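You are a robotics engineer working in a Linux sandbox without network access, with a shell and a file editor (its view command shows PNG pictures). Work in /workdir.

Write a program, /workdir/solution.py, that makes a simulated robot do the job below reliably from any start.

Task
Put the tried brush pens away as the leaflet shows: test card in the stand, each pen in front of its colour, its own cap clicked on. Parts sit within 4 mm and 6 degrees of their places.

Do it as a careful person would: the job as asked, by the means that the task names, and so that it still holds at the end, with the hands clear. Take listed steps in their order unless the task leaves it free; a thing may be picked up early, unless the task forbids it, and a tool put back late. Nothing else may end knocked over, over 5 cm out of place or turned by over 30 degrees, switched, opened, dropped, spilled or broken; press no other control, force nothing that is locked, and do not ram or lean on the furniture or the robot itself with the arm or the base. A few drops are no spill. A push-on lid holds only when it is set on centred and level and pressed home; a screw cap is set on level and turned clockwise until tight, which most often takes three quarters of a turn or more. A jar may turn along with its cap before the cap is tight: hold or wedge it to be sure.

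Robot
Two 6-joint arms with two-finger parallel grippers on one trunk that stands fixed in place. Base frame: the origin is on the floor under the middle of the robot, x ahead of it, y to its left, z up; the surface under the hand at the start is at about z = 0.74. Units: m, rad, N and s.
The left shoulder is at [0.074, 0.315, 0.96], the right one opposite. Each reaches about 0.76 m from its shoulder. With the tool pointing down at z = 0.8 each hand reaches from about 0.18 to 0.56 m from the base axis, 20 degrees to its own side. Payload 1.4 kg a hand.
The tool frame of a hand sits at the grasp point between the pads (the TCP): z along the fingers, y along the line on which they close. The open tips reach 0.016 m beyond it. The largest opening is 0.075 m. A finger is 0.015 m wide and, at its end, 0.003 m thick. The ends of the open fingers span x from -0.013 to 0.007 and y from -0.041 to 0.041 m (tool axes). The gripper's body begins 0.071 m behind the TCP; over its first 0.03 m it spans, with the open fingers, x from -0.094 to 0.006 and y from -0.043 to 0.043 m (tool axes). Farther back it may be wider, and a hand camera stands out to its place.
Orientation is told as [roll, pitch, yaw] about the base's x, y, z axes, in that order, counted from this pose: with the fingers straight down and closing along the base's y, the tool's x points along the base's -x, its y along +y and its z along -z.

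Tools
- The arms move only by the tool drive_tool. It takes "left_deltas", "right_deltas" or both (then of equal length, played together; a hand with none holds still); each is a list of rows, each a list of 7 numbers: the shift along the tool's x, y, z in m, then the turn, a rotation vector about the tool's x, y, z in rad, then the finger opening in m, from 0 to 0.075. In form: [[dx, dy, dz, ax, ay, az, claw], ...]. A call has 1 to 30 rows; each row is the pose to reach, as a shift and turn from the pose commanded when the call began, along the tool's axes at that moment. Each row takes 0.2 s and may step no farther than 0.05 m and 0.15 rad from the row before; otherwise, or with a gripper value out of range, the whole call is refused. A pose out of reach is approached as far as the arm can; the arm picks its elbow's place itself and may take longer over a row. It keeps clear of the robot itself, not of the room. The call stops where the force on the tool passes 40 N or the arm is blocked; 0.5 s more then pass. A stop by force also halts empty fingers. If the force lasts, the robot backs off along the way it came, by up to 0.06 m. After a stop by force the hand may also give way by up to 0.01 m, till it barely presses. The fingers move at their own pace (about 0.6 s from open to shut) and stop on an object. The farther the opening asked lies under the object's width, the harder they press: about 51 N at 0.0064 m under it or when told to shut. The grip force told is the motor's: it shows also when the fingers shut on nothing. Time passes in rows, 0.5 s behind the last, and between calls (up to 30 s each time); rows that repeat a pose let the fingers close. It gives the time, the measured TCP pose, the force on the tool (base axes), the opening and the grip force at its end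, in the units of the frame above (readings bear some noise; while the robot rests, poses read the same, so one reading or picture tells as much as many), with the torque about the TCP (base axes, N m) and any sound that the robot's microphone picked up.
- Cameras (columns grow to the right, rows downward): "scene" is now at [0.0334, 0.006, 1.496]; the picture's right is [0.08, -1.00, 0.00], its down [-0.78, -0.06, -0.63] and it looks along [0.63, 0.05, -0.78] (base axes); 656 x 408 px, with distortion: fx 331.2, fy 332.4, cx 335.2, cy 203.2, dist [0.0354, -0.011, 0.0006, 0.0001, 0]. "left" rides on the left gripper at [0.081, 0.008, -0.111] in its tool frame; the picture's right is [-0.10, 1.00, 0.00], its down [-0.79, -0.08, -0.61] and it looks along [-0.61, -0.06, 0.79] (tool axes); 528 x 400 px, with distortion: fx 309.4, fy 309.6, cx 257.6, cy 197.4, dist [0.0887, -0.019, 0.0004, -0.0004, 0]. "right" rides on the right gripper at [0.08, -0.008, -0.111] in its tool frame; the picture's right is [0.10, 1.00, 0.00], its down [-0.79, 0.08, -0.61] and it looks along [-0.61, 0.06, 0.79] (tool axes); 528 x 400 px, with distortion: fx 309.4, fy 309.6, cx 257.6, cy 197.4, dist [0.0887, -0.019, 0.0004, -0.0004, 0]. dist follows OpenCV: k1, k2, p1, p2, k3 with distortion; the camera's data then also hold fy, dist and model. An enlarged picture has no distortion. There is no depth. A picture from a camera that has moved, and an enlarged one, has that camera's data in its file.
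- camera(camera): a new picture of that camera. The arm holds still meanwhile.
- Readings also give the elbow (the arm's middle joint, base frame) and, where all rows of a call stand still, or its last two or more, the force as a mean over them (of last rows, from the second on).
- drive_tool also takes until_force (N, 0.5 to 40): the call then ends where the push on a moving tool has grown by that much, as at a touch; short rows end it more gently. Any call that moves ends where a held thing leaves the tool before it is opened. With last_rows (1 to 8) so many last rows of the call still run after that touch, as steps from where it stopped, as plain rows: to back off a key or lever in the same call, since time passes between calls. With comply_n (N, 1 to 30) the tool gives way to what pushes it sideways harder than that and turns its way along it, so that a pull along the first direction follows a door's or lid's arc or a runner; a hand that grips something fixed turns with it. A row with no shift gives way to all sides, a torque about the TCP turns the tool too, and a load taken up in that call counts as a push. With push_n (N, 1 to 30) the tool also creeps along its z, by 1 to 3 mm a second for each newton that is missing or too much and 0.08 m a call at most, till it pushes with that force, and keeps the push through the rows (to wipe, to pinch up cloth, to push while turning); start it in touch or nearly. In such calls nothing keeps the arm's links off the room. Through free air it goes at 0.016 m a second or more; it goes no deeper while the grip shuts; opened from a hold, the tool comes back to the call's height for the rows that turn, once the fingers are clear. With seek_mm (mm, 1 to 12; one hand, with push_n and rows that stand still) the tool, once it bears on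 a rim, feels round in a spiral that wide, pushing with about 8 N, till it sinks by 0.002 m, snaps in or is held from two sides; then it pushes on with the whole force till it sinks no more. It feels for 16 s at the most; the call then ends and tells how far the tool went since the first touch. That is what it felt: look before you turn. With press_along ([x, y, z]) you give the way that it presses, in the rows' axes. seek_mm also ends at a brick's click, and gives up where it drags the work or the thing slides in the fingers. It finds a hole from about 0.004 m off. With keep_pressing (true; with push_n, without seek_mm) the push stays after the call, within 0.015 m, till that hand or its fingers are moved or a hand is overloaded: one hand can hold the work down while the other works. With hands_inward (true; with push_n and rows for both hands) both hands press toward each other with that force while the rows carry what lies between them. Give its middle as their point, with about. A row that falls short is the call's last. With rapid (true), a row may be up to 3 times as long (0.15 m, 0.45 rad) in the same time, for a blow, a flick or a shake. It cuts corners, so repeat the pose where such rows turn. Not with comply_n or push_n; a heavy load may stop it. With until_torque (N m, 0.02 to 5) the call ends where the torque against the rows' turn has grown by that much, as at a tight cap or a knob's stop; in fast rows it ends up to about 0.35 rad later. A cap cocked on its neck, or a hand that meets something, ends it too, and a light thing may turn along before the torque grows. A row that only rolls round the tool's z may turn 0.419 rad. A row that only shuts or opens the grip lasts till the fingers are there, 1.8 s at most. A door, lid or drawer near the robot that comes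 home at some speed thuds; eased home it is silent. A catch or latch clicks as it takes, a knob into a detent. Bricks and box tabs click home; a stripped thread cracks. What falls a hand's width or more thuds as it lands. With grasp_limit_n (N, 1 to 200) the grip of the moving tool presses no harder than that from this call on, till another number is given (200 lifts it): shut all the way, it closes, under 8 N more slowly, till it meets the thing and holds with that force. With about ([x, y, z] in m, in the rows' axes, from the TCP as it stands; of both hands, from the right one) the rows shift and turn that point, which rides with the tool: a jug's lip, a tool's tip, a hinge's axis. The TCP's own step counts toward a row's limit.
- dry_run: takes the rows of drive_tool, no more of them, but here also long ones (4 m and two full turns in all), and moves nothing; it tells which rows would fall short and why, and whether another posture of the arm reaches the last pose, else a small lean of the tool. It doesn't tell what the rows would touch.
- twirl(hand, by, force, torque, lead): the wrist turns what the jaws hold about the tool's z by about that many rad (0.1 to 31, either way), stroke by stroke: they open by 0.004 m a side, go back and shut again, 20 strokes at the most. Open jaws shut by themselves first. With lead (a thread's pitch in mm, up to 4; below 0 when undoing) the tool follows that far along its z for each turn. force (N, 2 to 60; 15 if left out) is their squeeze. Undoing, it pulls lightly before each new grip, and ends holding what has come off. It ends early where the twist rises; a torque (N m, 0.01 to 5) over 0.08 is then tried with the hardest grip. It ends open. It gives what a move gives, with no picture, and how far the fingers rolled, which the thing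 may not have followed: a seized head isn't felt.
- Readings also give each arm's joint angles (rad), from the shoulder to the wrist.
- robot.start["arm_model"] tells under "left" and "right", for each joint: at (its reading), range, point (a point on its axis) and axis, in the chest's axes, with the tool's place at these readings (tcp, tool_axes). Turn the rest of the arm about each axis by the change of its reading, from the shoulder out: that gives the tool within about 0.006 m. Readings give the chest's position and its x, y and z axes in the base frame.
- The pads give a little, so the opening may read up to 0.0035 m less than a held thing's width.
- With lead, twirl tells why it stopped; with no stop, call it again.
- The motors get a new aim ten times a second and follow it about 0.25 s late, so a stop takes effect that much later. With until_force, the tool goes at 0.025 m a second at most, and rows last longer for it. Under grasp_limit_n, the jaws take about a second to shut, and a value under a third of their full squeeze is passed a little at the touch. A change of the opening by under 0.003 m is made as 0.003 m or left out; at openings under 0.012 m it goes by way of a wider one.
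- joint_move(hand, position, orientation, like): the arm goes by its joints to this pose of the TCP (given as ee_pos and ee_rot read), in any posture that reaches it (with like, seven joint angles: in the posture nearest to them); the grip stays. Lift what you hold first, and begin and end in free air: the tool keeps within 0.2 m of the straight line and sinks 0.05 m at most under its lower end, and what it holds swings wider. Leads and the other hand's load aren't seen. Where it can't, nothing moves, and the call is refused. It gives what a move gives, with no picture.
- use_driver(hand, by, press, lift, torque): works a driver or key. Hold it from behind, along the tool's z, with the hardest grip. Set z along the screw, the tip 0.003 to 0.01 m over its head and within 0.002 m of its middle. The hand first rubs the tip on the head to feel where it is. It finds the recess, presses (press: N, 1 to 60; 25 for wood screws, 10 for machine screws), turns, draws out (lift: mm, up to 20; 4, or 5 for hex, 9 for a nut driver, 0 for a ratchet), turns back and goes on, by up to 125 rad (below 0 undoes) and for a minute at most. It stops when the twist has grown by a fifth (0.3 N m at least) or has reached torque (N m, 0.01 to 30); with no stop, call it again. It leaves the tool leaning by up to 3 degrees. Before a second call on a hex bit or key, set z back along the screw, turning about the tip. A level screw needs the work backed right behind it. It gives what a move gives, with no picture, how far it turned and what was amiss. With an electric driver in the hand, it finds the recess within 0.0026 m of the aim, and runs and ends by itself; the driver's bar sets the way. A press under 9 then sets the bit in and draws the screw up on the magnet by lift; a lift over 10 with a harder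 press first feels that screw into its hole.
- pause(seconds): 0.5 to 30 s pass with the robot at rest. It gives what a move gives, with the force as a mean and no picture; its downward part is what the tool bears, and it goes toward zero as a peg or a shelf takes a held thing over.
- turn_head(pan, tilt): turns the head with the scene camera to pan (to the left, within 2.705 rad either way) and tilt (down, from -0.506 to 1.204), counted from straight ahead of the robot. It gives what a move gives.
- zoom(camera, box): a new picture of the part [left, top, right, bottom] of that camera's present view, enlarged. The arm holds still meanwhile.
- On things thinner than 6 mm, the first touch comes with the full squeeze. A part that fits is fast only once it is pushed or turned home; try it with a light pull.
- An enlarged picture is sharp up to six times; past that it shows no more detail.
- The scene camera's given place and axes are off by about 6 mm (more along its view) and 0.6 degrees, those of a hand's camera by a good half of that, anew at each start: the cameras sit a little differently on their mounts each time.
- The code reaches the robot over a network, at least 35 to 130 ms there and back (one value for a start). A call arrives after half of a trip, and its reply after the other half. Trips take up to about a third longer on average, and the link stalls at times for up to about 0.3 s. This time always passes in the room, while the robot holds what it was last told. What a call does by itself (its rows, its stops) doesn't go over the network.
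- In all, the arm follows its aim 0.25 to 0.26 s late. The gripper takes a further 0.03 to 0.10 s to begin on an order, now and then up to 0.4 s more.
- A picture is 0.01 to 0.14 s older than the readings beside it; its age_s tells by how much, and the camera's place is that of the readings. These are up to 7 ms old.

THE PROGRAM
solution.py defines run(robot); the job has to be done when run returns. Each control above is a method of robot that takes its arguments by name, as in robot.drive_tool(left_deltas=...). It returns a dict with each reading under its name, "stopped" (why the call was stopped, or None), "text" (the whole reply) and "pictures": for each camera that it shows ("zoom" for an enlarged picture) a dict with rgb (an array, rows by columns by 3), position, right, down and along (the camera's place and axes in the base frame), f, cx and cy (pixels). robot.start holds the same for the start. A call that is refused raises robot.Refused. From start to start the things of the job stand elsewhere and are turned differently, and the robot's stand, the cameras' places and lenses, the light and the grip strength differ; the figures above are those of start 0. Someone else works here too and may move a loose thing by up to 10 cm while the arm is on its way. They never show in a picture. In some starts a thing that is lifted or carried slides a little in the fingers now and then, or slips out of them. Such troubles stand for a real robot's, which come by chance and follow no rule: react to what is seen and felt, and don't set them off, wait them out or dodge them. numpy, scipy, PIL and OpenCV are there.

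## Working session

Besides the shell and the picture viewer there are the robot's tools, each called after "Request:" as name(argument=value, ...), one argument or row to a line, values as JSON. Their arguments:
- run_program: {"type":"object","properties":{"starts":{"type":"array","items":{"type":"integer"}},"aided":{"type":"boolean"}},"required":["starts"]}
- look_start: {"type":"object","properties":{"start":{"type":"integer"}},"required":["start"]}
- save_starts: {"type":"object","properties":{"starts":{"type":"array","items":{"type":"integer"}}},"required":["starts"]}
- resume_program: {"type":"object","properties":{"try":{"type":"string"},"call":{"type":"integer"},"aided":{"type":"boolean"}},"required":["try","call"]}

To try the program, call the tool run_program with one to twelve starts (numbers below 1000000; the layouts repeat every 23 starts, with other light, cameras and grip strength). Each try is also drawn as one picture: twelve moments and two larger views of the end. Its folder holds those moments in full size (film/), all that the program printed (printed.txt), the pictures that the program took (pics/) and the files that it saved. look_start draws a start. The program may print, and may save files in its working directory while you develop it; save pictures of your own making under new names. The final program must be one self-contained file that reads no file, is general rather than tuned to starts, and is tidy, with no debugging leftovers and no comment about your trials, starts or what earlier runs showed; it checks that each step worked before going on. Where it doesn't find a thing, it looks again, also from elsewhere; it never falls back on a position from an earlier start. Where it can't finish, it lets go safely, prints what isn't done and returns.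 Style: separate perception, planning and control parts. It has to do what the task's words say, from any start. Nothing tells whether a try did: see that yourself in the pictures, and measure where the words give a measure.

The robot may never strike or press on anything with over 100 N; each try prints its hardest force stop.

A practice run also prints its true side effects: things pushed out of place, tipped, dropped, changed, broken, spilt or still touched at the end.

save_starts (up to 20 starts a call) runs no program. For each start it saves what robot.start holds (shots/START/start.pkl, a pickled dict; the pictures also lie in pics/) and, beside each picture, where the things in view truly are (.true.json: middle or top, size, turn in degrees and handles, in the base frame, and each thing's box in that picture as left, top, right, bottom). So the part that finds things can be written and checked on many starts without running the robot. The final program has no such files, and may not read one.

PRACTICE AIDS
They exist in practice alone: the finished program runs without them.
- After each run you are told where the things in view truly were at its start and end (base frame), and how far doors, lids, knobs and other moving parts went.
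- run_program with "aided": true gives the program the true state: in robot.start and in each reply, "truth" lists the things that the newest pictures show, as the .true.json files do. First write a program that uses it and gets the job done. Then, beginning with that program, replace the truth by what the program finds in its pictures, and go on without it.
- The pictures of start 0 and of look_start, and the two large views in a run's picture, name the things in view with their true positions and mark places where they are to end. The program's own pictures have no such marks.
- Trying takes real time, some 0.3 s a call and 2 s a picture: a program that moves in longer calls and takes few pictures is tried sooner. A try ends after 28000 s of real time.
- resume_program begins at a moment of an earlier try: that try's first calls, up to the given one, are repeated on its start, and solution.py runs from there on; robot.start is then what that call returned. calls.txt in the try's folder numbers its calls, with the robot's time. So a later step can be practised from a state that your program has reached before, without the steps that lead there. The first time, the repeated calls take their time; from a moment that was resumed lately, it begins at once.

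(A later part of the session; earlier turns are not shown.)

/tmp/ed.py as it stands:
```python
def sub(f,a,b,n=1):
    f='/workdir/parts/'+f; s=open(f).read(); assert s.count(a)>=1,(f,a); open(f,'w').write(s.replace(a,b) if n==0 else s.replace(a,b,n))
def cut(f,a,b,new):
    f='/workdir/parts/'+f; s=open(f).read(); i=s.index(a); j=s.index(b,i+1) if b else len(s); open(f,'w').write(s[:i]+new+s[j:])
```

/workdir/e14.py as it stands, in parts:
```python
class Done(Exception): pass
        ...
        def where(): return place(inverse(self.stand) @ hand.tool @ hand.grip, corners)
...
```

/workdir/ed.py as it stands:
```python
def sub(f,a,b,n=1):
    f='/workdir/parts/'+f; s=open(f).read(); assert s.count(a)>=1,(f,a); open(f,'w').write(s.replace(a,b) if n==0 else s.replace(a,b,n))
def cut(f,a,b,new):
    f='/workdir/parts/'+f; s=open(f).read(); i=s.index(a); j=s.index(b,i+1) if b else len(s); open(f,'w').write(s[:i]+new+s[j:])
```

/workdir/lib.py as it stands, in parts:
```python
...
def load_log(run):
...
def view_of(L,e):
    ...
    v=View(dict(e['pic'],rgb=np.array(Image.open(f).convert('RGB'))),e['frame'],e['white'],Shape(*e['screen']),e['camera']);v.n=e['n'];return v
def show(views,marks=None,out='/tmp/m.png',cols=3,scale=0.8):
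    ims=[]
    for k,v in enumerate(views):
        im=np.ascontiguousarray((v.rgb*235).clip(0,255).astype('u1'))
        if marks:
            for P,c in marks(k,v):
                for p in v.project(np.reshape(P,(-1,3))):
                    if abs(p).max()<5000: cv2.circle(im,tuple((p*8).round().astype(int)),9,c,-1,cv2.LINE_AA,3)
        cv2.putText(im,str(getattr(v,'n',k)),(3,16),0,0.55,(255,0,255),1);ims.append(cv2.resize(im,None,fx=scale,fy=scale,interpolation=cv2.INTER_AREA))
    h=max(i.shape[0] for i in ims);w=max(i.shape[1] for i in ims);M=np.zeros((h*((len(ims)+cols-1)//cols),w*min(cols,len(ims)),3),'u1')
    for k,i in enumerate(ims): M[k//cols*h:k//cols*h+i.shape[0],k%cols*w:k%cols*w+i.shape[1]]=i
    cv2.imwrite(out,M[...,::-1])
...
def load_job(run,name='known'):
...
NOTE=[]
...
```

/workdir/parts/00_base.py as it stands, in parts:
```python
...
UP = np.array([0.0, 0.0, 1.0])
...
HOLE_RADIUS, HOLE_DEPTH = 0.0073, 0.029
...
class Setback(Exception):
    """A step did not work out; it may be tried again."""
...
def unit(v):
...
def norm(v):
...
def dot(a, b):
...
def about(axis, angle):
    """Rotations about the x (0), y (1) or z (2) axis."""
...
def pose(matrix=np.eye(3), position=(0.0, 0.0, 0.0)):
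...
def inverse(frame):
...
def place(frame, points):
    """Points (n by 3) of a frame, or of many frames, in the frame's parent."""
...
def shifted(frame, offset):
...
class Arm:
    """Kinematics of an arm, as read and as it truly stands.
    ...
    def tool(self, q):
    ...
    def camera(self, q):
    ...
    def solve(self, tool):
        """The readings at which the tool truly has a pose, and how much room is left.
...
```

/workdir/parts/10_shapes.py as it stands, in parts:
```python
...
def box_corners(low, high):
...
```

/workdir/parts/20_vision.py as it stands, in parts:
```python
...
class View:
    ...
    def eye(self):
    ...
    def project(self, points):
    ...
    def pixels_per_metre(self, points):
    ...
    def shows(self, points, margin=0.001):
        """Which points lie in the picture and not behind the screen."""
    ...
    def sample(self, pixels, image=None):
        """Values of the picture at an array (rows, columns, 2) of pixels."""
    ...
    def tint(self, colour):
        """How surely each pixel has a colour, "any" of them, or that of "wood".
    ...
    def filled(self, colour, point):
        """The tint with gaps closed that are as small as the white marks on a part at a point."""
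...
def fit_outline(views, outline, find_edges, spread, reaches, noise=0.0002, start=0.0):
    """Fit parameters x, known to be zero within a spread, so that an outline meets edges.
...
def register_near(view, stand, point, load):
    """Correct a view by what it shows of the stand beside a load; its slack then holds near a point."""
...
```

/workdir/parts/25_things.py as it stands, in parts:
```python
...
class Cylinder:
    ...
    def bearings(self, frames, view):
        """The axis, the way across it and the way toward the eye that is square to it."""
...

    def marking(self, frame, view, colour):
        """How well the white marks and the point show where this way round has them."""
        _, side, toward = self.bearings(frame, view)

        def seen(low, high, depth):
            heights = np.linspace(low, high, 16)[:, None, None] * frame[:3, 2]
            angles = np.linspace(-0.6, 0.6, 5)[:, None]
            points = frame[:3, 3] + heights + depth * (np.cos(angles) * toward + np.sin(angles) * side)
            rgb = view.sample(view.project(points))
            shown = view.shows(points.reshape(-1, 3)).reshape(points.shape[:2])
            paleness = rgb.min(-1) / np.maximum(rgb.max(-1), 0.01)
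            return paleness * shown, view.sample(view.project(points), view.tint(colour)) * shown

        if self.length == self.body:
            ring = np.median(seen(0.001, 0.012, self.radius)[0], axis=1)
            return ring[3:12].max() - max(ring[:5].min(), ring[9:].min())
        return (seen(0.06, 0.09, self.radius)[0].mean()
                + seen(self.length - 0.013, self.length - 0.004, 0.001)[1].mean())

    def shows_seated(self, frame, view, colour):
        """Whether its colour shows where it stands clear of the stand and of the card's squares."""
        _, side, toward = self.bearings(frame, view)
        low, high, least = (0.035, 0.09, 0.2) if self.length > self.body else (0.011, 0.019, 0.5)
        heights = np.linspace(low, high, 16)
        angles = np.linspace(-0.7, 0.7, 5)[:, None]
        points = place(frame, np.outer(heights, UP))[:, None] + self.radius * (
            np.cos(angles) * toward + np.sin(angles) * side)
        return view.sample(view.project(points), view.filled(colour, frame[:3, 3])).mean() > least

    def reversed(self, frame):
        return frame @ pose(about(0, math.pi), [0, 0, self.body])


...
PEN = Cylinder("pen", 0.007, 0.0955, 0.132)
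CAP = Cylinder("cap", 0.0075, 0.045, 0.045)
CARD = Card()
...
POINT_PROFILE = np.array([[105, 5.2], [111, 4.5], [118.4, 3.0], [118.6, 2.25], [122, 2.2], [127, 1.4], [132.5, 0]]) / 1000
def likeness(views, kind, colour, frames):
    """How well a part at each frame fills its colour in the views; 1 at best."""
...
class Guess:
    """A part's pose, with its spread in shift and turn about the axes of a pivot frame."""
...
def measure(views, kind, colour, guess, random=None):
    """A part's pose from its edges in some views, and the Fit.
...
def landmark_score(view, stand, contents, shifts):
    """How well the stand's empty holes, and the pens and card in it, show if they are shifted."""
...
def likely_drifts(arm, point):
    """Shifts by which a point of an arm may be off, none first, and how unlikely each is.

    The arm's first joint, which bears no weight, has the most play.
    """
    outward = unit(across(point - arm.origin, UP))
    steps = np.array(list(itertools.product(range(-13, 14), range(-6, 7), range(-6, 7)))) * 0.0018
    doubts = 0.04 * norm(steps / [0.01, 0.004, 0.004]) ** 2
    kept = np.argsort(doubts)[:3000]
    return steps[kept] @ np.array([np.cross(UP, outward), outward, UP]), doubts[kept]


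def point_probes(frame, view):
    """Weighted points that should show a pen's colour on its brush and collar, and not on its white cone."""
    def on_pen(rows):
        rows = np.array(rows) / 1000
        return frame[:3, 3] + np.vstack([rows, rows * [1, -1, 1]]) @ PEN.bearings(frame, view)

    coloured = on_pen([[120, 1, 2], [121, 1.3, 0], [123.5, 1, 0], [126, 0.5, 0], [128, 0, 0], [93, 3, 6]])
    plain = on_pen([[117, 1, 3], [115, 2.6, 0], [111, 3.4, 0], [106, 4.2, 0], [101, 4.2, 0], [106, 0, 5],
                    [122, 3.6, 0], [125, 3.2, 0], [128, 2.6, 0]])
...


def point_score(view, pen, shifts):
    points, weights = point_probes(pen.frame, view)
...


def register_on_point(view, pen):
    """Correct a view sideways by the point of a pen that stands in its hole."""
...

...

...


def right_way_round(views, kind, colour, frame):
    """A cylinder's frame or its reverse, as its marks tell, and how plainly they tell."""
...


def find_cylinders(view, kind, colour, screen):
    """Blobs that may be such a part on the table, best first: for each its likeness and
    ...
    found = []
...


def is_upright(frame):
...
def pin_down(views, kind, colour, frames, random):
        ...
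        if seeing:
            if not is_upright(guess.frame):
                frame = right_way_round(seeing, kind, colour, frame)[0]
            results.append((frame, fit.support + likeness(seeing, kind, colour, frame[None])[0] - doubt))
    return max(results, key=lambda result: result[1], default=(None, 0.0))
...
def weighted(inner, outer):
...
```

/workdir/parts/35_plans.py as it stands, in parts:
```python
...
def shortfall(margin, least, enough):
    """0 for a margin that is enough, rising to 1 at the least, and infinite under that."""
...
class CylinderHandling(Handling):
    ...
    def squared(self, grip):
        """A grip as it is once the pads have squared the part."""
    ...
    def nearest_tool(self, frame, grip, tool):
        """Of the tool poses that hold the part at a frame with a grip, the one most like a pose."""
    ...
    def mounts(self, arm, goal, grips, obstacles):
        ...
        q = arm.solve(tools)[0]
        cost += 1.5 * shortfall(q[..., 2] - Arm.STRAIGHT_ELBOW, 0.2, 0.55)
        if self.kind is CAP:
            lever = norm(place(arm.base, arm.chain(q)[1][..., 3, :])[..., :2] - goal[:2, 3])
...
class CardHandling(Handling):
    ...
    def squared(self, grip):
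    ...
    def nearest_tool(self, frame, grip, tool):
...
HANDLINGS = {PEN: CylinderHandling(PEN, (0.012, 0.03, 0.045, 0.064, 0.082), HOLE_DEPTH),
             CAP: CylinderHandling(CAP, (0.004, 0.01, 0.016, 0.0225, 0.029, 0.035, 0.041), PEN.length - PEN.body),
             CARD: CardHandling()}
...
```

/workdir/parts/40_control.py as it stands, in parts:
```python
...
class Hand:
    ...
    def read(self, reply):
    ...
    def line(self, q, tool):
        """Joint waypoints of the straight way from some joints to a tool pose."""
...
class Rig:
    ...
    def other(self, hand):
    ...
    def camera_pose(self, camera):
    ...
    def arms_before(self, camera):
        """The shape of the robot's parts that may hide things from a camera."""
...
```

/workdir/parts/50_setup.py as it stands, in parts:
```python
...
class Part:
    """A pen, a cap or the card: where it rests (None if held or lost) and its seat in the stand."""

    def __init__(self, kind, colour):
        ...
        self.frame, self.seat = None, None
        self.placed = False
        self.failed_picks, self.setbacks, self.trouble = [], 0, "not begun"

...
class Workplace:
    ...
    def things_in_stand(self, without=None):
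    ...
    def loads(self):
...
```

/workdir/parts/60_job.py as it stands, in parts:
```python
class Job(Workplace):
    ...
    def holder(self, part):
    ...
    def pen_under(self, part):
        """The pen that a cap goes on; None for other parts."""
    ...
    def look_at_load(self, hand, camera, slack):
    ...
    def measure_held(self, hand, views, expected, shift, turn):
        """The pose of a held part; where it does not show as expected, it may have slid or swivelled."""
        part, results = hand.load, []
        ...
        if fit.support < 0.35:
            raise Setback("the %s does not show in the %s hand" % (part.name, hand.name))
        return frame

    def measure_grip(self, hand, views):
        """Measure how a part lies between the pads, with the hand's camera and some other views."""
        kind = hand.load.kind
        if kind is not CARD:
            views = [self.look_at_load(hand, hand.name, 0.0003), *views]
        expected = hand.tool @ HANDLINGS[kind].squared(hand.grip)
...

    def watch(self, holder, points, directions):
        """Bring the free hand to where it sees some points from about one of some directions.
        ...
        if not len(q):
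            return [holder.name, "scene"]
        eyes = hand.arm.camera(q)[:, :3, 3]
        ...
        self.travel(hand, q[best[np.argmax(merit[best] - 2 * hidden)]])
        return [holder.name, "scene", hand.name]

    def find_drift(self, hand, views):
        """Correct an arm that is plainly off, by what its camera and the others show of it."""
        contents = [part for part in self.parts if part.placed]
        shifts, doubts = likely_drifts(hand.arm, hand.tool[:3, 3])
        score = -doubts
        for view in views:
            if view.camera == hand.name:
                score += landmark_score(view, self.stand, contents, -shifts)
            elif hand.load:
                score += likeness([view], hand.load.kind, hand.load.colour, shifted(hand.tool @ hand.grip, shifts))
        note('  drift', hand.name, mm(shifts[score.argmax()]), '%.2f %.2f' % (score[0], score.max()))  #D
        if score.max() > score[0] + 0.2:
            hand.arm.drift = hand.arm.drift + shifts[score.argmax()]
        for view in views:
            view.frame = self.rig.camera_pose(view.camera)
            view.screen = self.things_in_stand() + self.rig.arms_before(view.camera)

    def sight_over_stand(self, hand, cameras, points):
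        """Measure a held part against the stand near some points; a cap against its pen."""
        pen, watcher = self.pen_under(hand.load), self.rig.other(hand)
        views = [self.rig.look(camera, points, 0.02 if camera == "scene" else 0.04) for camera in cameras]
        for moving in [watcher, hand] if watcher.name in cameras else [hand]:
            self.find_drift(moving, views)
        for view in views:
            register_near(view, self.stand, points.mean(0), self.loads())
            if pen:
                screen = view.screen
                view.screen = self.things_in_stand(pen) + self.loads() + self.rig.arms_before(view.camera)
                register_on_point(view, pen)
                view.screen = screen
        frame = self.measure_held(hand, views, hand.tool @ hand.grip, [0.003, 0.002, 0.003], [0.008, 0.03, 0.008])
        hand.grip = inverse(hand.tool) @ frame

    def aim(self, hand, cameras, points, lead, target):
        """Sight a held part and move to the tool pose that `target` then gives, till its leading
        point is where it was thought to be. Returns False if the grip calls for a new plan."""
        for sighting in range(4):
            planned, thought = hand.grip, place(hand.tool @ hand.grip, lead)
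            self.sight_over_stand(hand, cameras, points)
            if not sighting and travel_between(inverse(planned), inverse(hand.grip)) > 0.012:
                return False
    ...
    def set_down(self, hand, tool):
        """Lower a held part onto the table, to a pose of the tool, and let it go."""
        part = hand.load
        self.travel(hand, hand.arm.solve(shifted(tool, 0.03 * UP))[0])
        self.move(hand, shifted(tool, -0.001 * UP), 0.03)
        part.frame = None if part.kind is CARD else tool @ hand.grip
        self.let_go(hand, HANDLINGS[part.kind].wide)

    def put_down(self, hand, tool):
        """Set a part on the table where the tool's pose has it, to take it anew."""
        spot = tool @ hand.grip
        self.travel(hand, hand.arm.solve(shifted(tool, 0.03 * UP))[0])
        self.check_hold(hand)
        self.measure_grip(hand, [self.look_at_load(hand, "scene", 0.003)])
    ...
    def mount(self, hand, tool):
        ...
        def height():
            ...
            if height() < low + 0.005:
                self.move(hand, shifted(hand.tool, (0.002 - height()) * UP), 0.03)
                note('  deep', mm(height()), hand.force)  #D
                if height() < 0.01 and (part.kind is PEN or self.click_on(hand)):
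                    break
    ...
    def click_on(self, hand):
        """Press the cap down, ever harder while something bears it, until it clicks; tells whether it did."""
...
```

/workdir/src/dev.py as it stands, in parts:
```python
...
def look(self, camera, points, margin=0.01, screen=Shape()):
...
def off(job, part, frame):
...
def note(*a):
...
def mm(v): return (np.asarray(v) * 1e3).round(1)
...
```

```bash
cd /workdir && cat > p.py <<'EOF'
from ed import *
F='25_things.py'
cut(F,'''    def marking(self''','''    def shows_seated(''','''    def facing(self, frame, view, heights, radius):
        """Points on the side that faces the eye, a row for each height."""
        axis, side, toward = self.bearings(frame, view)
        angles = np.linspace(-0.65, 0.65, 5)[:, None]
        return frame[:3, 3] + heights[:, None, None] * axis + radius * (np.cos(angles) * toward + np.sin(angles) * side)

    def marking(self, frame, view, colour):
        """How well a cap's white ring, or a pen's white marks and point, show where this way round has them."""
        heights = np.arange(-0.004, 0.021, 0.0007) if self.length == self.body else np.linspace(0.06, 0.09, 16)
        points = self.facing(frame, view, heights, self.radius)
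        rgb = view.sample(view.project(points))
        paleness = rgb.min(-1) / np.maximum(rgb.max(-1), 0.01)
        shown = view.shows(points.reshape(-1, 3)).reshape(points.shape[:2])
        if self.length == self.body:
            band, beside = (np.median(np.where(shown, paleness, unknown), axis=1) for unknown in (0, 1))
            return max((band[4:-4] - np.maximum(beside[:-8], beside[8:])).max(), 0)
        brush = self.facing(frame, view, self.length - np.linspace(0.004, 0.013, 16), 0.001).reshape(-1, 3)
        return (paleness * shown).mean() + (view.sample(view.project(brush), view.tint(colour)) * view.shows(brush)).mean()

''')
cut(F,'''        _, side, toward = self.bearings(frame, view)
        low, high, least''','''    def reversed(''','''        low, high, least = (0.035, 0.09, 0.2) if self.length > self.body else (0.011, 0.019, 0.5)
        points = self.facing(frame, view, np.linspace(low, high, 16), self.radius)
        return view.sample(view.project(points), view.filled(colour, frame[:3, 3])).mean() > least

''')
sub(F,'''range(-13, 14), range(-6, 7), range(-6, 7)))) * 0.0018
    doubts = 0.04 * norm(steps / [0.01, 0.004, 0.004]) ** 2
    kept = np.argsort(doubts)[:3000]''','''range(-14, 15), range(-6, 7), range(-2, 3)))) * 0.0018
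    doubts = 0.04 * norm(steps / [0.01, 0.004, 0.003]) ** 2
    kept = np.argsort(doubts)[:1700]''')
cut(F,'def register_on_point(','def right_way_round(','''def find_point(view, pen):
    """How far across the line of sight a standing pen's point shows from its place, and the doubt; or None."""
    axis, side, toward = PEN.bearings(pen.frame, view)
    sideways = np.array([side, np.cross(side, unit(view.eye - place(pen.frame, PEN.length * UP)))])
    steps = np.array(list(itertools.product(np.arange(-0.0098, 0.01, 0.00035), repeat=2)))
    score = point_score(view, pen, steps @ sideways) - 0.02 * dot(steps, steps) / (view.slack + 0.003) ** 2
    rough = steps[score.argmax()] @ sideways
    heights = np.arange(0.1, 0.131, 0.0015)
    radii = np.interp(heights, *POINT_PROFILE.T)
    angles = np.linspace(-0.9, 0.9, 7)[:, None]
    middles = pen.frame[:3, 3] + rough + np.r_[heights, heights, np.full(len(angles), 0.1185)][:, None] * axis
    points = middles + np.vstack([np.outer(np.r_[radii, -radii], side),
                                  0.0022 * (np.cos(angles) * toward + np.sin(angles) * side)])
    onward = points + 1e-4 * np.vstack([[axis] * 2 * len(heights), np.cos(angles) * side - np.sin(angles) * toward])

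    def outline(x, _):
        return points + x @ sideways, onward + x @ sideways, middles + x @ sideways, np.ones(len(points), bool)

    fit = fit_outline([view], outline, any_edges, [0.0008, 0.0005], (0.0008, 0.0005), 0.00005)
    note('  point', view.camera[0], '%.2f' % score.max(), mm(steps[score.argmax()]), mm(fit.x), fit.count, '%.2f' % fit.support)  #D
    if score.max() > 0.3 and fit.count >= 12 and fit.support > 0.5:
        return rough + fit.x @ sideways, 0.0004
    return (rough, 0.001) if score.max() > 0.55 and view.shows(points).mean() > 0.5 else None


def register_on_point(view, pen):
    """Correct a view by the point of a pen that stands in its hole; the head's view tells how the pen leans."""
    found = find_point(view, pen)
    if found is not None:
        shift, slack = found
        if view.camera == "scene" and view.slack < 0.001:
            sight = view.eye - place(pen.frame, PEN.length * UP)
            lean = shift - sight * shift[2] / sight[2]
            note('  lean', mm(lean[:2]))  #D
            pen.lean = lean * (norm(lean) > 0.003)
        view.frame, view.slack = shifted(view.frame, pen.lean - shift), slack


def vaguest_way(fit, pivot, point):
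    """The level way in which a Fit of a Guess leaves a point least certain, as long as its spread."""
    slopes = np.vstack([np.eye(3), np.cross(np.eye(3), place(inverse(pivot), point))]) @ pivot[:2, :3].T
    variances, ways = np.linalg.eigh(slopes.T @ fit.covariance[:6, :6] @ slopes)
    return np.r_[ways[:, 1], 0.0] * math.sqrt(variances[1])


''')
F='50_setup.py'
sub(F,'''        self.placed = False
''','''        self.placed, self.lean = False, np.zeros(3)
''')
sub(F,'''    """A pen, a cap or the card: where it rests (None if held or lost) and its seat in the stand."""''','''    """A pen, a cap or the card.

    It has a frame where it rests (None if held or lost) and a seat in the stand. The lean is
    how far the point of a seated pen is off upright.
    """''')
F='35_plans.py'
sub(F,'''        cost += 1.5 * shortfall(q[..., 2] - Arm.STRAIGHT_ELBOW, 0.2, 0.55)
''','''        for poses, least, enough in ((tools, 0.2, 0.55), (shifted(tools, (self.entry + 0.012) * UP), 0.05, 0.65)):
            cost += 1.5 * shortfall(arm.solve(poses)[0][..., 2] - Arm.STRAIGHT_ELBOW, least, enough)
''')
F='60_job.py'
sub(F,'''"""The pose of a held part; where it does not show as expected, it may have slid or swivelled."""''','''"""The pose of a held part and the Fit; where it does not show as expected, it may have slid or swivelled."""''')
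sub(F,'''hand" % (part.name, hand.name))
        return frame
''','''hand" % (part.name, hand.name))
        return frame, fit
''')
cut(F,'''        kind = hand.load.kind
        if kind is not CARD:
            views = [self.look_at_load''','    def watch(','''        part = hand.load
        if part.kind is not CARD:
            views = [self.look_at_load(hand, hand.name, 0.0003), *views]
        expected = hand.tool @ HANDLINGS[part.kind].squared(hand.grip)
        frame = self.measure_held(hand, views, expected, [0.004, 0.0005, 0.004], [0.012, 0.06, 0.012])[0]
        hand.grip = inverse(hand.tool) @ frame
        if part.kind is CAP and lead_of(views, CAP, part.colour, frame) < -0.25:
            hand.grip = CAP.reversed(hand.grip)
            raise Setback("the %s is the other way round" % part.name)

''')
sub(F,'''            return [holder.name, "scene"]''','''            return ["scene", holder.name]''')
sub(F,'''        return [holder.name, "scene", hand.name]''','''        return ["scene", holder.name, hand.name]''')
cut(F,'    def find_drift(','    def aim(','''    def find_drift(self, hand, views):
        """Correct an arm that is plainly off, by what its camera and the others show of it."""
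        def renew_views():
            for view in views:
                view.frame = self.rig.camera_pose(view.camera)
                view.screen = self.things_in_stand() + self.rig.arms_before(view.camera)

        hand.arm.drift = np.zeros(3)
        renew_views()
        contents = [part for part in self.parts if part.placed]
        shifts, doubts = likely_drifts(hand.arm, hand.tool[:3, 3])
        score = -doubts
        for view in views:
            if view.camera == hand.name:
                score += landmark_score(view, self.stand, contents, -shifts)
            elif hand.load:
                score += likeness([view], hand.load.kind, hand.load.colour, shifted(hand.tool @ hand.grip, shifts))
        note('  drift', hand.name, mm(shifts[score.argmax()]), '%.2f %.2f' % (score[0], score.max()))  #D
        if score.max() > score[0] + 0.2:
            hand.arm.drift = shifts[score.argmax()]
            renew_views()

    def tied_views(self, part, cameras, points, hands):
        """Views of a held part, tied to the stand near some points, or a cap's to its pen; the hands may be off."""
        pen = self.pen_under(part)
        views = [self.rig.look(camera, points, 0.02 if camera == "scene" else 0.04) for camera in cameras]
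        for hand in hands:
            self.find_drift(hand, views)
        for view in views:
            register_near(view, self.stand, points.mean(0), self.loads())
            if pen:
                screen = view.screen
                view.screen = self.things_in_stand(pen) + self.loads() + self.rig.arms_before(view.camera)
                register_on_point(view, pen)
                view.screen = screen
        return views

    def sight_over_stand(self, hand, cameras, points):
        """Measure a held part over the stand; where one way stays vague, the free hand also looks from across it."""
        part, watcher = hand.load, self.rig.other(hand)
        views = self.tied_views(part, cameras, points, [watcher, hand] if watcher.name in cameras else [hand])
        spread = [0.003, 0.002, 0.003], [0.008, 0.03, 0.008]
        frame, fit = self.measure_held(hand, views, hand.tool @ hand.grip, *spread)
        across_vague = np.cross(UP, vaguest_way(fit, hand.tool, frame[:3, 3]))
        note('  vague', mm(np.cross(across_vague, UP)[:2]))  #D
        if part.kind is not CARD and norm(across_vague) > 0.0008:
            if watcher.name in self.watch(hand, points, unit(across_vague)):
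                views += self.tied_views(part, [watcher.name], points, [watcher])
                frame, fit = self.measure_held(hand, views, hand.tool @ hand.grip, *spread)
                note('  vague2', mm(vaguest_way(fit, hand.tool, frame[:3, 3])[:2]))  #D
        hand.grip = inverse(hand.tool) @ frame

''')
F='25_things.py'
cut(F,'def right_way_round(','def find_cylinders(','''def lead_of(views, kind, colour, frame):
    """By how much a cylinder's marks show better at a frame than the other way round."""
    return sum(kind.marking(frame, view, colour) - kind.marking(kind.reversed(frame), view, colour) for view in views)


''')
sub(F,'''            if not is_upright(guess.frame):
                frame = right_way_round(seeing, kind, colour, frame)[0]
''','''            if not is_upright(guess.frame) and lead_of(seeing, kind, colour, frame) < 0:
                frame = kind.reversed(frame)
''')
EOF
python3 p.py; grep -n "right_way_round" parts/*.py; cat t34.py; grep -n "'loads'\|loads=" src/dev.py | cut -c1-260
```

```text
from lib import *
import re,traceback
def cases(run):
    L=load_log(run);notes=open(L['dir']+'/notes.txt').read().split('\n')
    st=sorted(int(re.findall(r'state_(\d+)',f)[0]) for f in glob.glob(L['dir']+'/state_*.pkl'))
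    first=True
    def truth(n,name):
        out=None
        for c in L['calls'][:n]:
            for x in c['r'].get('truth') or []:
                if x['name']==name: out=x
        return out
    for l in notes:
        if ' grip ' in l: first=True
        if ' sight ' not in l: continue
        n=int(l.split()[0][1:]);k=len(re.findall(r'[lrs]\d\.\d:',l));es=[e for e in L['views'] if n-k<e['n']<=n]
        (h,(name,grip)),=es[0]['loads'].items()
        if first: g0=grip
        s=max(x for x in st if x<n);S0,S1=truth(s,'pink pen stand'),truth(n,'pink pen stand')
        if norm(np.subtract(S0['centre'],S1['centre']))<0.0011 and name!='card':
            yield dict(L=L,run=run,n=n,es=es,h=h,name=name,grip=g0,state=s,first=first,S=S1,T=truth(n,name.replace(' pen',' brush pen').replace(' cap',' pen cap')),old=np.array(re.findall(r'err\[(.*?)\]',l)[0].split(),float))
        first=False
def replay(c):
    job=load_job(c['run'],str(c['state']));e=c['es'][0];rig=job.rig
    for h in rig.hands.values(): h.joints,h.width,h.arm.drift=e['joints'][h.name],e['widths'][h.name],np.zeros(3)
    hand=rig.hands[c['h']];part=[p for p in job.parts if p.name==c['name']][0];part.frame=None;hand.load,hand.grip=part,c['grip']
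    V={x['camera']:view_of(c['L'],x) for x in c['es']};rig.look=lambda cam,*a:V[cam]
    pts=place(job.stand@part.seat,box_corners([-0.008,-0.008,0.002],[0.008,0.008,0.045]))+HANDLINGS[part.kind].entry*UP
    NOTE.clear()
    try: job.sight_over_stand(hand,list(V),pts); f=hand.tool@hand.grip
    except Setback: f=hand.tool@hand.grip;NOTE.append('FAIL')
    W=pose(about(2,np.radians((c['S']['yaw']+45)%90-45)),c['S']['centre'])@pose(position=[-0.0178,0,0.02])@inverse(job.stand)
    return job,list(V.values()),f,(place(W@f,[0,0,part.kind.length/2])-c['T']['centre'])*1e3
if __name__=='__main__':
  R=[];K=0;LIM=float(os.environ.get('LIM',3.5))
  for r in sys.argv[1:]:
    for c in cases('024_start'+r):
        job,V,f,e=replay(c);R.append((norm(c['old'][:2]),norm(e[:2]),'cap' in c['name'],c['first']))
        if (norm(e[:2])>LIM or 'FAIL' in NOTE) and (K:=K+1)<14: print(r,c['n'],c['name'],c['old'].astype(int),e.round().astype(int),re.sub(r' +',' ',' |'.join(NOTE)).replace('drift ','').replace('[ ','[')[:230])
  R=np.array(R)
  for cap in (0,1):
    for first in (1,0):
        x=R[(R[:,2]==cap)&(R[:,3]==first)]
        if len(x): print('cap' if cap else 'pen','first' if first else 'later',len(x),'old',np.percentile(x[:,0],[50,80,95]).round(1),'new',np.percentile(x[:,1],[50,80,95]).round(1))
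20:                             errors={h.name: h.arm.errors for h in self.hands.values()}, truth=self.reply.get('truth'), loads={h.name: (h.load.name, h.grip) for h in self.hands.values() if h.load}))
```

```bash
cd /workdir && cat > p.py <<'EOF'
from ed import *
F='60_job.py'
sub(F,'''        across_vague = np.cross(UP, vaguest_way(fit, hand.tool, frame[:3, 3]))
        note('  vague', mm(np.cross(across_vague, UP)[:2]))  #D
        if part.kind is not CARD and norm(across_vague) > 0.0008:
            if watcher.name in self.watch(hand, points, unit(across_vague)):
''','''        vague = vaguest_way(fit, hand.tool, frame[:3, 3])
        note('  vague', mm(vague[:2]))  #D
        if part.kind is not CARD and norm(vague) > 0.0008:
            if watcher.name in self.watch(hand, points, np.cross([UP, -UP], unit(vague))):
''')
sub(F,'''        views = [self.rig.look(camera, points, 0.02 if camera == "scene" else 0.04) for camera in cameras]
        for hand in hands:''','''        views = [self.rig.look(camera, points, 0.02 if camera == "scene" else 0.04, self.things_in_stand())
                 for camera in cameras]
        for hand in hands:''')
sub(F,'''        part = hand.load
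        handling = HANDLINGS[part.kind]

        def at(height, aside=np.zeros(3)):
            return handling.nearest_tool(shifted(self.stand @ part.seat, height * UP + aside), hand.grip, tool)
''','''        part = hand.load
        handling, pen = HANDLINGS[part.kind], self.pen_under(part) or part
        part.lean = np.zeros(3)

        def at(height, aside=np.zeros(3)):
            frame = shifted(self.stand @ part.seat, height * UP + pen.lean + aside)
            return handling.nearest_tool(frame, hand.grip, tool)

        def home():
            if part.kind is CAP:
                return self.click_on(hand)
            return enters_hole(self.tied_views(part, cameras, points, []), self.stand @ part.seat, part.colour)
''')
sub(F,'''shifted(hand.tool, (0.002 - height()) * UP), 0.03)''','''shifted(hand.tool, (0.002 - height()) * UP - 0.8 * pen.lean), 0.03)''')
sub(F,'''(part.kind is PEN or self.click_on(hand)):''','''home():''')
F='25_things.py'
sub(F,'''def vaguest_way(''','''def enters_hole(views, frame, colour):
    """Whether a pen's colour reaches down to its hole, as far as some views show that plainly."""
    shares = []
    for view in views:
        points = PEN.facing(frame, view, HOLE_DEPTH + np.linspace(0.002, 0.006, 5), PEN.radius).reshape(-1, 3)
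        if view.slack < 0.001 and view.shows(points).all():
            shares.append(view.sample(view.project(points), view.filled(colour, points[0])).mean())
    note('  enters', np.round(shares, 2))  #D
    return max(shares, default=1.0) > 0.4


def vaguest_way(''')
EOF
python3 p.py; cat > t37.py <<'EOF'
# ring test on held caps
from lib import *
R=[]
for r in sys.argv[2:]:
    L=load_log(sys.argv[1]+'_start'+r)
    st=sorted(int(f.split('_')[-1][:-4]) for f in glob.glob(L['dir']+'/state_*.pkl'))
    job=load_job(sys.argv[1]+'_start'+r,str(st[0])); bad=[]
    import re
    N=open(L['dir']+'/notes.txt').read().split('\n'); E={e['n']:e for e in L['views']}
    for i,l in enumerate(N):
        if '  held ' not in l or 'drift' in N[i-1] or 'point' in N[i-1]: continue
        n=int(l.split()[0][1:]);k=len(re.findall(r'[lrs]\d\.\d:',l))
        es=[e for e in L['views'] if e['n']<=n][-k:]
        if not es[-1]['loads']: continue
        h=re.findall(r'([lrs])\d\.\d:',l)[0]; h={'l':'left','r':'right'}.get(h)
        if h not in es[-1]['loads']: continue
        name,g=es[-1]['loads'][h]
        if 'cap' not in name: continue
        V=[view_of(L,e) for e in es]
        for v in V: v.slack=0.0003 if v.camera==h else 0.003
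        tool=job.rig.hands[h].arm.tool(es[-1]['joints'][h]); c=name.split()[0]
        f,fit=measure(V,CAP,c,Guess(tool@HANDLINGS[CAP].squared(g),tool,[.008,.0005,.008],[.012,.12,.012]),np.random.default_rng(0))
        each=[lead_of([v],CAP,c,f) for v in V]; R.append(sum(each))
        if sum(each)<0.1: bad.append('#%d %s %s'%(n,c,np.round(each,2)))
    print(r,' | '.join(bad)[:500])
print(len(R),np.percentile(R,[1,5,10,25,50,90]).round(2))
EOF
(OMP_NUM_THREADS=1 python3 t37.py 028 477 482 463 479 474 462 > /tmp/o1 2>&1 &) ; OMP_NUM_THREADS=1 python3 t37.py 028 464 468 472 473 476 480 2>&1 | tail; sleep 20; cat /tmp/o1
```

```text
464 #583 yellow [0 0]
468 
472 #585 green [-0.02 -0.01  0.09]
473 #621 purple [-0.    0.09]
476 
480 
65 [0.04 0.19 0.44 0.6  0.73 1.69]
477 #639 yellow [-0.67 -0.64] | #646 yellow [-0.59 -0.41 -0.71] | #655 yellow [ 0.    0.01 -0.64] | #751 yellow [ 0.   -0.76] | #785 yellow [ 0.  -0.7] | #788 yellow [ 0.   -0.72] | #815 yellow [ 0.   -0.68] | #818 yellow [ 0.   -0.71] | #844 yellow [ 0.   -0.69] | #847 yellow [ 0.   -0.58] | #866 yellow [ 0.   -0.68] | #869 yellow [ 0.   -0.71] | #896 yellow [ 0.   -0.71] | #899 yellow [ 0.  -0.7] | #925 yellow [ 0.  -0.7] | #928 yellow [ 0.   -0.72] | #959 yellow [ 0.   -0.68]
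482 
463 
479 #661 purple [ 0. -0.]
474 
462 
100 [-1.31 -0.71 -0.7   0.42  0.61  1.  ]
```

```bash
cd /workdir && cat > t38.py <<'EOF'
from lib import *
import re
def cases(run):
    L=load_log(run);N=open(L['dir']+'/notes.txt').read().split('\n')
    st=sorted(int(re.findall(r'state_(\d+)',f)[0]) for f in glob.glob(L['dir']+'/state_*.pkl'))
    def truth(n,name):
        out=None
        for c in L['calls'][:n]:
            for x in c['r'].get('truth') or []:
                if x['name']==name: out=x
        return out
    for i,l in enumerate(N):
        if '  held ' not in l or not ('drift' in N[i-1] or 'point' in N[i-1]): continue
        n=int(l.split()[0][1:]);k=len(re.findall(r'[lrs]\d\.\d:',l));es=[e for e in L['views'] if n-k<e['n']<=n]
        if len(es)!=k: continue
        (h,(name,grip)),=es[0]['loads'].items()
        s=max(x for x in st if x<n);S0,S1=truth(s,'pink pen stand'),truth(n,'pink pen stand')
        if norm(np.subtract(S0['centre'],S1['centre']))<0.0011 and name!='card':
            yield dict(L=L,run=run,n=n,es=es,h=h,name=name,grip=grip,state=s,S=S1,T=truth(n,name.replace(' pen',' brush pen').replace(' cap',' pen cap')),P=truth(n,name.split()[0]+' brush pen'),old=np.array(re.findall(r'err\[(.*?)\]',l)[0].split(),float))
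def replay(c):
    job=load_job(c['run'],str(c['state']));e=c['es'][0];rig=job.rig
    for p in job.parts: p.lean=np.zeros(3)
    for h in rig.hands.values(): h.joints,h.width,h.arm.drift=e['joints'][h.name],e['widths'][h.name],np.zeros(3)
    hand=rig.hands[c['h']];part=[p for p in job.parts if p.name==c['name']][0];part.frame=None;hand.load,hand.grip=part,c['grip']
    V={x['camera']:view_of(c['L'],x) for x in sorted(c['es'],key=lambda x:x['camera']!='scene')};rig.look=lambda cam,*a:V[cam];job.watch=lambda *a:[]
    en=HANDLINGS[part.kind].entry
    pts=place(job.stand@part.seat,box_corners([-0.008,-0.008,en+0.002 if part.kind is PEN else 0.012],[0.008,0.008,en+0.045]))
    NOTE.clear()
    try: job.sight_over_stand(hand,list(V),pts)
    except Setback: NOTE.append('FAIL')
    f=hand.tool@hand.grip
    W=pose(about(2,np.radians((c['S']['yaw']+45)%90-45)),c['S']['centre'])@pose(position=[-0.0178,0,0.02])@inverse(job.stand)
    pen=job.pen_under(part)
    lean=(c['P']['centre']-place(W@pen.frame,[0,0,0.066]))[:2]*1e3*1.9 if pen else np.zeros(2)
    return job,list(V.values()),f,(place(W@f,[0,0,part.kind.length/2])-c['T']['centre'])*1e3,lean
if __name__=='__main__':
  R=[];K=0;LIM=float(os.environ.get('LIM',3.5));LN=[]
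  for r in sys.argv[2:]:
    r,*rng=r.split(':');rng=list(map(int,rng)) or [0,1e9]
    for c in cases(sys.argv[1]+'_start'+r):
        if not rng[0]<=c['n']<=rng[1]: continue
        job,V,f,e,lean=replay(c);g=lambda key:[np.array(re.findall(r'\[(.*?)\]',x)[0].split(),float) for x in NOTE if key in x]
        vague=norm(g('vague')[0]) if g('vague') else 9
        R.append((norm(c['old'][:2]),norm(e[:2]),'cap' in c['name'],vague>0.8))
        if 'cap' in c['name']:
            LN.append((c['P']['tilt']>=2,norm(g('lean')[0]) if g('lean') else -1))
            if c['P']['tilt']>=2 or LN[-1][1]>3: print(r,c['n'],'true lean',lean.round(),c['P']['tilt'],'seen',g('lean'),'err',e.round())
        if ((norm(e[:2])>LIM and vague<=0.8) or abs(e[2])>5 or 'FAIL' in NOTE) and (K:=K+1)<6: print(r,c['n'],c['name'],c['old'].astype(int),e.round().astype(int),re.sub(r' +',' ',' |'.join(NOTE)).replace('drift ','').replace('[ ','[')[:330])
  R=np.array(R);LN=np.array(LN)
  for cap in (0,1):
    for v in (0,1):
        x=R[(R[:,2]==cap)&(R[:,3]==v)]
        if len(x): print('cap' if cap else 'pen','vague' if v else 'sure',len(x),'old',np.percentile(x[:,0],[50,80,95]).round(1),'new',np.percentile(x[:,1],[50,80,95]).round(1))
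  if len(LN): u=LN[LN[:,0]==0,1];print('upright: seen',(u>=0).mean().round(2),np.percentile(u[u>=0],[50,90,100]))
EOF
(OMP_NUM_THREADS=1 python3 t38.py 028 477:1260:1410 477:1560:1625 472 476 480:160:290 > /tmp/o1 2>&1 &) ; OMP_NUM_THREADS=1 timeout 560 python3 t38.py 028 463 474 482 2>&1 | tail -20; cat /tmp/o1
```

```text
482 495 red cap [ 3  1 -1] [ 1  5 -2]  right [0. 0. 0.] 4.64 4.64 | left [-0.7 -1.7 -1.8] 2.29 3.31 | point s 0.70 [-4.9 -0.7] [-0.2 0.2] 16 0.33 | lean [0.2 5. ] | point l 0.83 [-0. -0.] [-0. -0.] 30 0.61 | point r 1.00 [-0. -0.] [-0.2 -0. ] 25 0.51 | held s1.0:1/13 l0.4:45/53 r0.4:36/38 1 [-1.4 4.1 1.3 -0.8 -0.6 0.2] | vague [-0.6 -0.5]
482 505 true lean [-0.  0.] 0 seen [array([-0.3,  5.3])] err [ 1.  6. -1.]
482 514 true lean [2. 0.] 0 seen [array([-0.2,  4.9])] err [-0.  5. -0.]
482 524 true lean [-0.  0.] 0 seen [array([-0.3,  5.3])] err [ 2.  6. -1.]
482 533 true lean [-0. -2.] 0 seen [array([-0.2,  4.9])] err [-1.  5.  0.]
482 537 true lean [-0. -2.] 0 seen [array([-0.3,  5.3])] err [ 1.  6. -1.]
482 541 true lean [-0. -2.] 0 seen [array([-0.2,  4.9])] err [ 2.  6. -1.]
482 550 true lean [-0.  0.] 0 seen [array([-0.2,  4.9])] err [-5.  3.  2.]
482 622 true lean [-0. -0.] 0 seen [array([ 3.2, -1. ])] err [ 4. -0.  0.]
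482 684 true lean [-0. -2.] 0 seen [array([ 0.8, -6.9])] err [ 1. -5.  0.]
482 688 true lean [-0. -2.] 0 seen [array([ 0.8, -6.9])] err [ 2. -6.  0.]
482 692 true lean [-0. -2.] 0 seen [array([ 3.6, -7.3])] err [ 3. -6.  1.]
482 726 true lean [-0. -0.] 0 seen [array([ 2.2, -3.4])] err [ 2. -1.  0.]
482 730 true lean [-0. -0.] 0 seen [array([ 2.2, -3.4])] err [ 2. -1.  1.]
482 740 true lean [-0. -0.] 0 seen [array([ 1.7, -3.3])] err [ 5. -9.  3.]
pen sure 27 old [1. 1. 2.] new [0.8 1.3 1.7]
pen vague 48 old [4.5 7.  8.4] new [2.7 5.7 8.2]
cap sure 47 old [1.  2.2 4. ] new [1.1 3.5 6.2]
cap vague 19 old [2.2 3.5 6.4] new [ 5.7  6.9 10.3]
upright: seen 0.72 [2.5632 5.3085 8.1394]
477 1280 true lean [ 3. -4.] 3 seen [array([ 5.4, -3.4])] err [ 3.  1. -1.]
477 1284 true lean [ 3. -4.] 3 seen [array([ 5.3, -3.5])] err [ 2.  0. -0.]
477 1288 true lean [ 3. -4.] 3 seen [array([ 6.5, -3.8])] err [3. 0. 0.]
477 1292 true lean [ 3. -4.] 3 seen [array([6.8, 0.9])] err [ 5.  4. -2.]
477 1364 true lean [ 3. -4.] 3 seen [array([ 7. , -3.7])] err [4. 0. 0.]
477 1364 yellow cap [ 0  1 -2] [4 0 0]  right [-0.8 1.6 1.8] 4.02 5.11 | left [-4. -0.1 1.8] 3.17 7.13 | point s 0.59 [4.5 -4.9] [-0.3 0. ] 22 0.46 | lean [7. -3.7] | point l 0.99 [1.4 -2.8] [-0.1 -0.3] 40 0.82 | point r 0.97 [5.6 -0. ] [0. -0.4] 17 0.35 | held s1.0:4/14 l0.4:47/51 r1.0:30/36 1 [-3.2 1.9 2.1 0.7 -10.4 -0.6] | vague [-0.6 0.3]
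477 1378 true lean [ 5. -6.] 4 seen [] err [-4.  1.  2.]
477 1382 true lean [ 5. -6.] 4 seen [array([ 7.9, -0.1])] err [ 4.  4. -1.]
477 1382 yellow cap [ 0  2 -4] [ 4  4 -1]  right [-0.7 1.6 -1.8] 3.76 4.56 | left [-3.3 1.5 1.8] 5.34 7.31 | point s 0.60 [1. -6.] [-0.2 0.1] 7 0.17 | lean [7.9 -0.1] | point l 0.99 [0.7 -3.5] [-0.2 0.1] 36 0.73 | point r 0.95 [7. 0.3] [-0.3 -0.1] 20 0.41 | held s1.0:4/21 l0.4:43/50 r1.0:31/35 2 [1.2 5.7 -0.1 1.6 -9.3 -1.9] | vague [-0.7 0.3]
477 1386 true lean [ 5. -6.] 4 seen [] err [-5.  5. -1.]
477 1386 yellow cap [ 1  0 -6] [-5  5 -1]  right [-0.7 1.6 -1.8] 3.79 4.58 | left [-1.6 0.8 0. ] 7.10 7.48 | point s 0.60 [1. -6.] [-0.4 0. ] 4 0.20 | point l 0.89 [1.7 -4.6] [0.1 -0.3] 30 0.94 | point r 0.95 [7. 0.3] [-0. -0.1] 15 0.31 | held s0.4:3/40 l0.4:42/56 r1.0:36/40 3 [4.5 1.8 -7.9 2.5 -7.8 -1.7] | vague [-0.6 0.4]
477 1390 true lean [ 5. -6.] 4 seen [array([ 7.9, -0.1])] err [ 3.  5. -1.]
477 1390 yellow cap [ 0  3 -5] [ 3  5 -1]  right [-0.7 1.6 -1.8] 3.86 4.58 | left [-1.6 0.8 0. ] 6.68 7.54 | point s 0.60 [1. -6.] [-0.1 0.1] 7 0.21 | lean [7.9 -0.1] | point l 0.97 [1.7 -4.9] [-0.1 -0. ] 34 0.87 | point r 0.95 [7. 0.3] [-0.2 -0. ] 21 0.43 | held s1.0:1/26 l0.4:42/49 r1.0:32/35 2 [-2.8 4.3 -5.2 -0.6 -7.2 -0.1] | vague [-0.7 0.3]
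477 1587 true lean [ 2. -4.] 3 seen [array([ 3.5, -3.7])] err [2. 0. 1.]
477 1591 true lean [ 2. -4.] 3 seen [array([ 3.5, -3.7])] err [2. 1. 0.]
472 546 true lean [2. 2.] 2 seen [] err [ 0. -6. -7.]
472 546 blue cap [-2 -2  0] [ 0 -6 -7]  left [0.7 1.6 -1.8] 4.41 4.88 | right [-3.1 -1.8 -1.8] 4.12 6.04 | point s 0.65 [-1.4 -2.8] [0. 0.] 0 0.00 | point r 0.79 [-7. 4.9] [-0.1 0.2] 12 0.24 | point l 0.99 [-2.8 1. ] [0. 0.3] 32 0.65 | held s0.5:0/0 r1.0:26/48 l0.4:27/36 3 [4.5 -6.6 3.8 1.8 3.9 -0.4] | vague [-0.5 0.9]
472 550 true lean [2. 2.] 2 seen [] err [-2. -1. -0.]
476 457 true lean [-0.  0.] 0 seen [array([3.1, 5.9])] err [ 3.  6. -1.]
476 577 true lean [-0. -0.] 0 seen [array([ 3.8, -9.8])] err [ 5. -9.  0.]
476 678 true lean [ 3. -0.] 2 seen [] err [-3.  2. -1.]
476 682 true lean [ 3. -0.] 2 seen [] err [-2.  1. -1.]
476 686 true lean [ 3. -0.] 2 seen [] err [-3.  1. -1.]
pen sure 16 old [1.  1.  1.4] new [0.9 1.1 1.2]
pen vague 17 old [3.6 5.1 5.9] new [3.7 5.3 6. ]
cap sure 48 old [1.  3.  4.1] new [1.2 2.7 6.4]
cap vague 5 old [2.2 3.1 3.9] new [4.6 6.1 6.1]
upright: seen 0.84 [ 0.9434  1.9026 10.5109]
```

```bash
cd /workdir && cat > a.py <<'EOF'
import t38
from t38 import *
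want={'482':[505,684,622],'476':[457,577],'477':[1364,1382],'472':[546]}
ims=[]
for r,ns in want.items():
    for c in cases('028_start'+r):
        if c['n'] in ns:
            job,V,f,e,lean=replay(c); pen=[p for p in job.pens if p.colour==c['name'].split()[0]][0]
            for v in V:
                if v.camera=='scene' or (r=='472' and v.camera=='right'):
                    v.frame=view_of(c['L'],[x for x in c['es'] if x['camera']==v.camera][0]).frame
                    if v.camera=='scene': register_near(v,job.stand,place(pen.frame,[0,0,.15]),job.loads())
                    P,w=point_probes(pen.frame,v); px=v.project(P); m=v.project(place(pen.frame,[0,0,.115])); h=int(0.035*v.pixels_per_metre(P[0]))
                    im=np.ascontiguousarray((v.rgb*235).clip(0,255).astype('u1'))
                    for p,ww in zip(px,w): cv2.circle(im,tuple((p*8).round().astype(int)),6,(0,255,0) if ww>0 else (0,255,255),-1,cv2.LINE_AA,3)
                    ims.append(cv2.resize(cv2.getRectSubPix(im,(2*h,2*h),tuple(map(float,m))),(280,280),interpolation=cv2.INTER_CUBIC))
                    cv2.putText(ims[-1],'%s %d %s'%(r,c['n'],v.camera[0]),(3,16),0,0.55,(255,0,255),1)
while len(ims)%5: ims.append(ims[0]*0)
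cv2.imwrite('/tmp/m.png',np.vstack([np.hstack(ims[i:i+5]) for i in range(0,len(ims),5)])[...,::-1])
EOF
OMP_NUM_THREADS=1 python3 a.py
```

```text
(no output)
```

View /tmp/m.png

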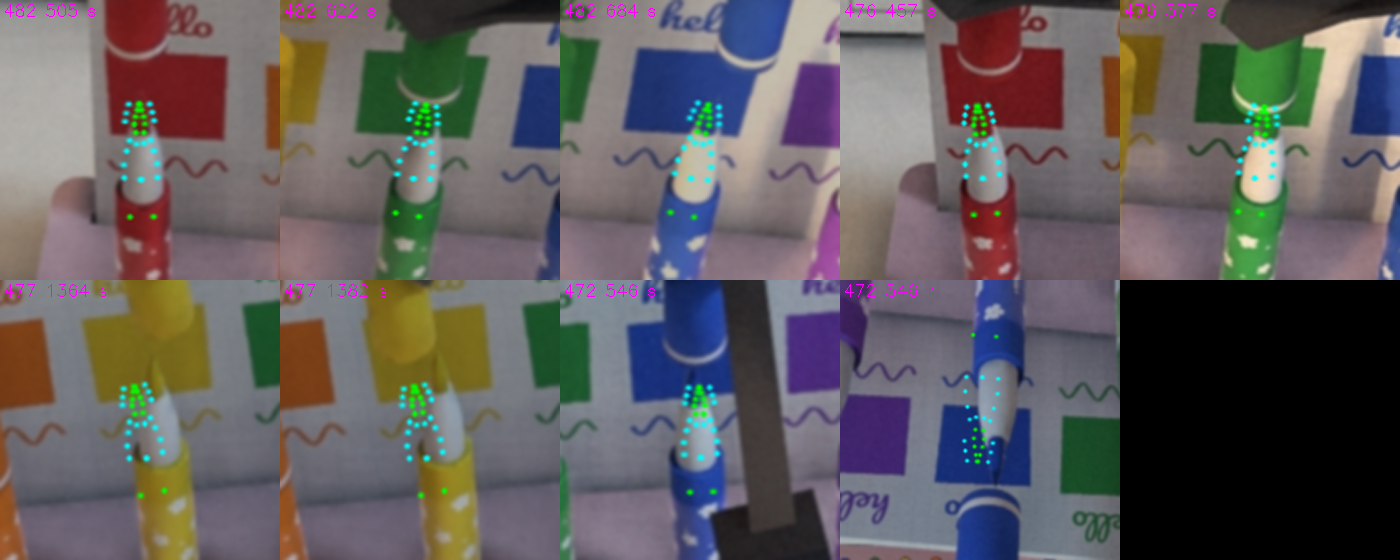

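```bash
cd /workdir && cat > p.py <<'EOF'
from ed import *
F='25_things.py'
cut(F,'''    """Weighted points that should show a pen's colour on its brush''','''def point_score(''','''    """Weighted points that should show a pen's colour on its brush and shoulder, and not on its cone or beside it."""
    def on_pen(rows):
        rows = np.array(rows) / 1000
        return frame[:3, 3] + np.vstack([rows, rows * [1, -1, 1]]) @ PEN.bearings(frame, view)

    coloured = on_pen([[120, 1, 2], [121, 1.3, 0], [123.5, 1, 0], [126, 0.5, 0], [128, 0, 0],
                       [93, 3, 6], [94, 5.8, 2], [92, 5.8, 2]])
    plain = on_pen([[117, 1, 3], [115, 2.6, 0], [111, 3.4, 0], [106, 4.2, 0], [101, 4.2, 0], [106, 0, 5],
                    [122, 3.6, 0], [125, 3.2, 0], [128, 2.6, 0], [95, 8.5, 0], [93, 8.5, 0], [91, 8.5, 0]])
    return weighted(coloured, plain)


''')
EOF
python3 p.py; cat > a.py <<'EOF'
import t38
from t38 import *
# picture of a pen's point from close hand views with a mm scale
ims=[]
for r,ns in {'482':[622],'476':[457],'463':[814]}.items():
    for c in cases('028_start'+r):
        if abs(c['n']-ns[0])<3:
            job,V,f,e,lean=replay(c); pen=[p for p in job.pens if p.colour==c['name'].split()[0]][0]
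            for v in V[1:]:
                axis,side,toward=PEN.bearings(pen.frame,v)
                z,s=np.meshgrid(np.arange(0.136,0.082,-0.0001),np.arange(-0.012,0.012,0.0001),indexing='ij')
                im=np.ascontiguousarray((v.sample(v.project(pen.frame[:3,3]+z[...,None]*axis+s[...,None]*side))*235).clip(0,255).astype('u1'))
                for zz in range(85,136,5): y=int((136-zz)*10); cv2.line(im,(0,y),(25,y),(255,255,0)); cv2.putText(im,str(zz),(26,y+4),0,0.4,(255,255,0))
                cv2.putText(im,'el %.0f'%np.degrees(np.arcsin(unit(v.eye-place(pen.frame,[0,0,.11]))[2])),(170,14),0,0.5,(255,0,255))
                ims.append(im)
cv2.imwrite('/tmp/m.png',np.hstack(ims)[...,::-1])
EOF
OMP_NUM_THREADS=1 python3 a.py
```

```text
(no output)
```

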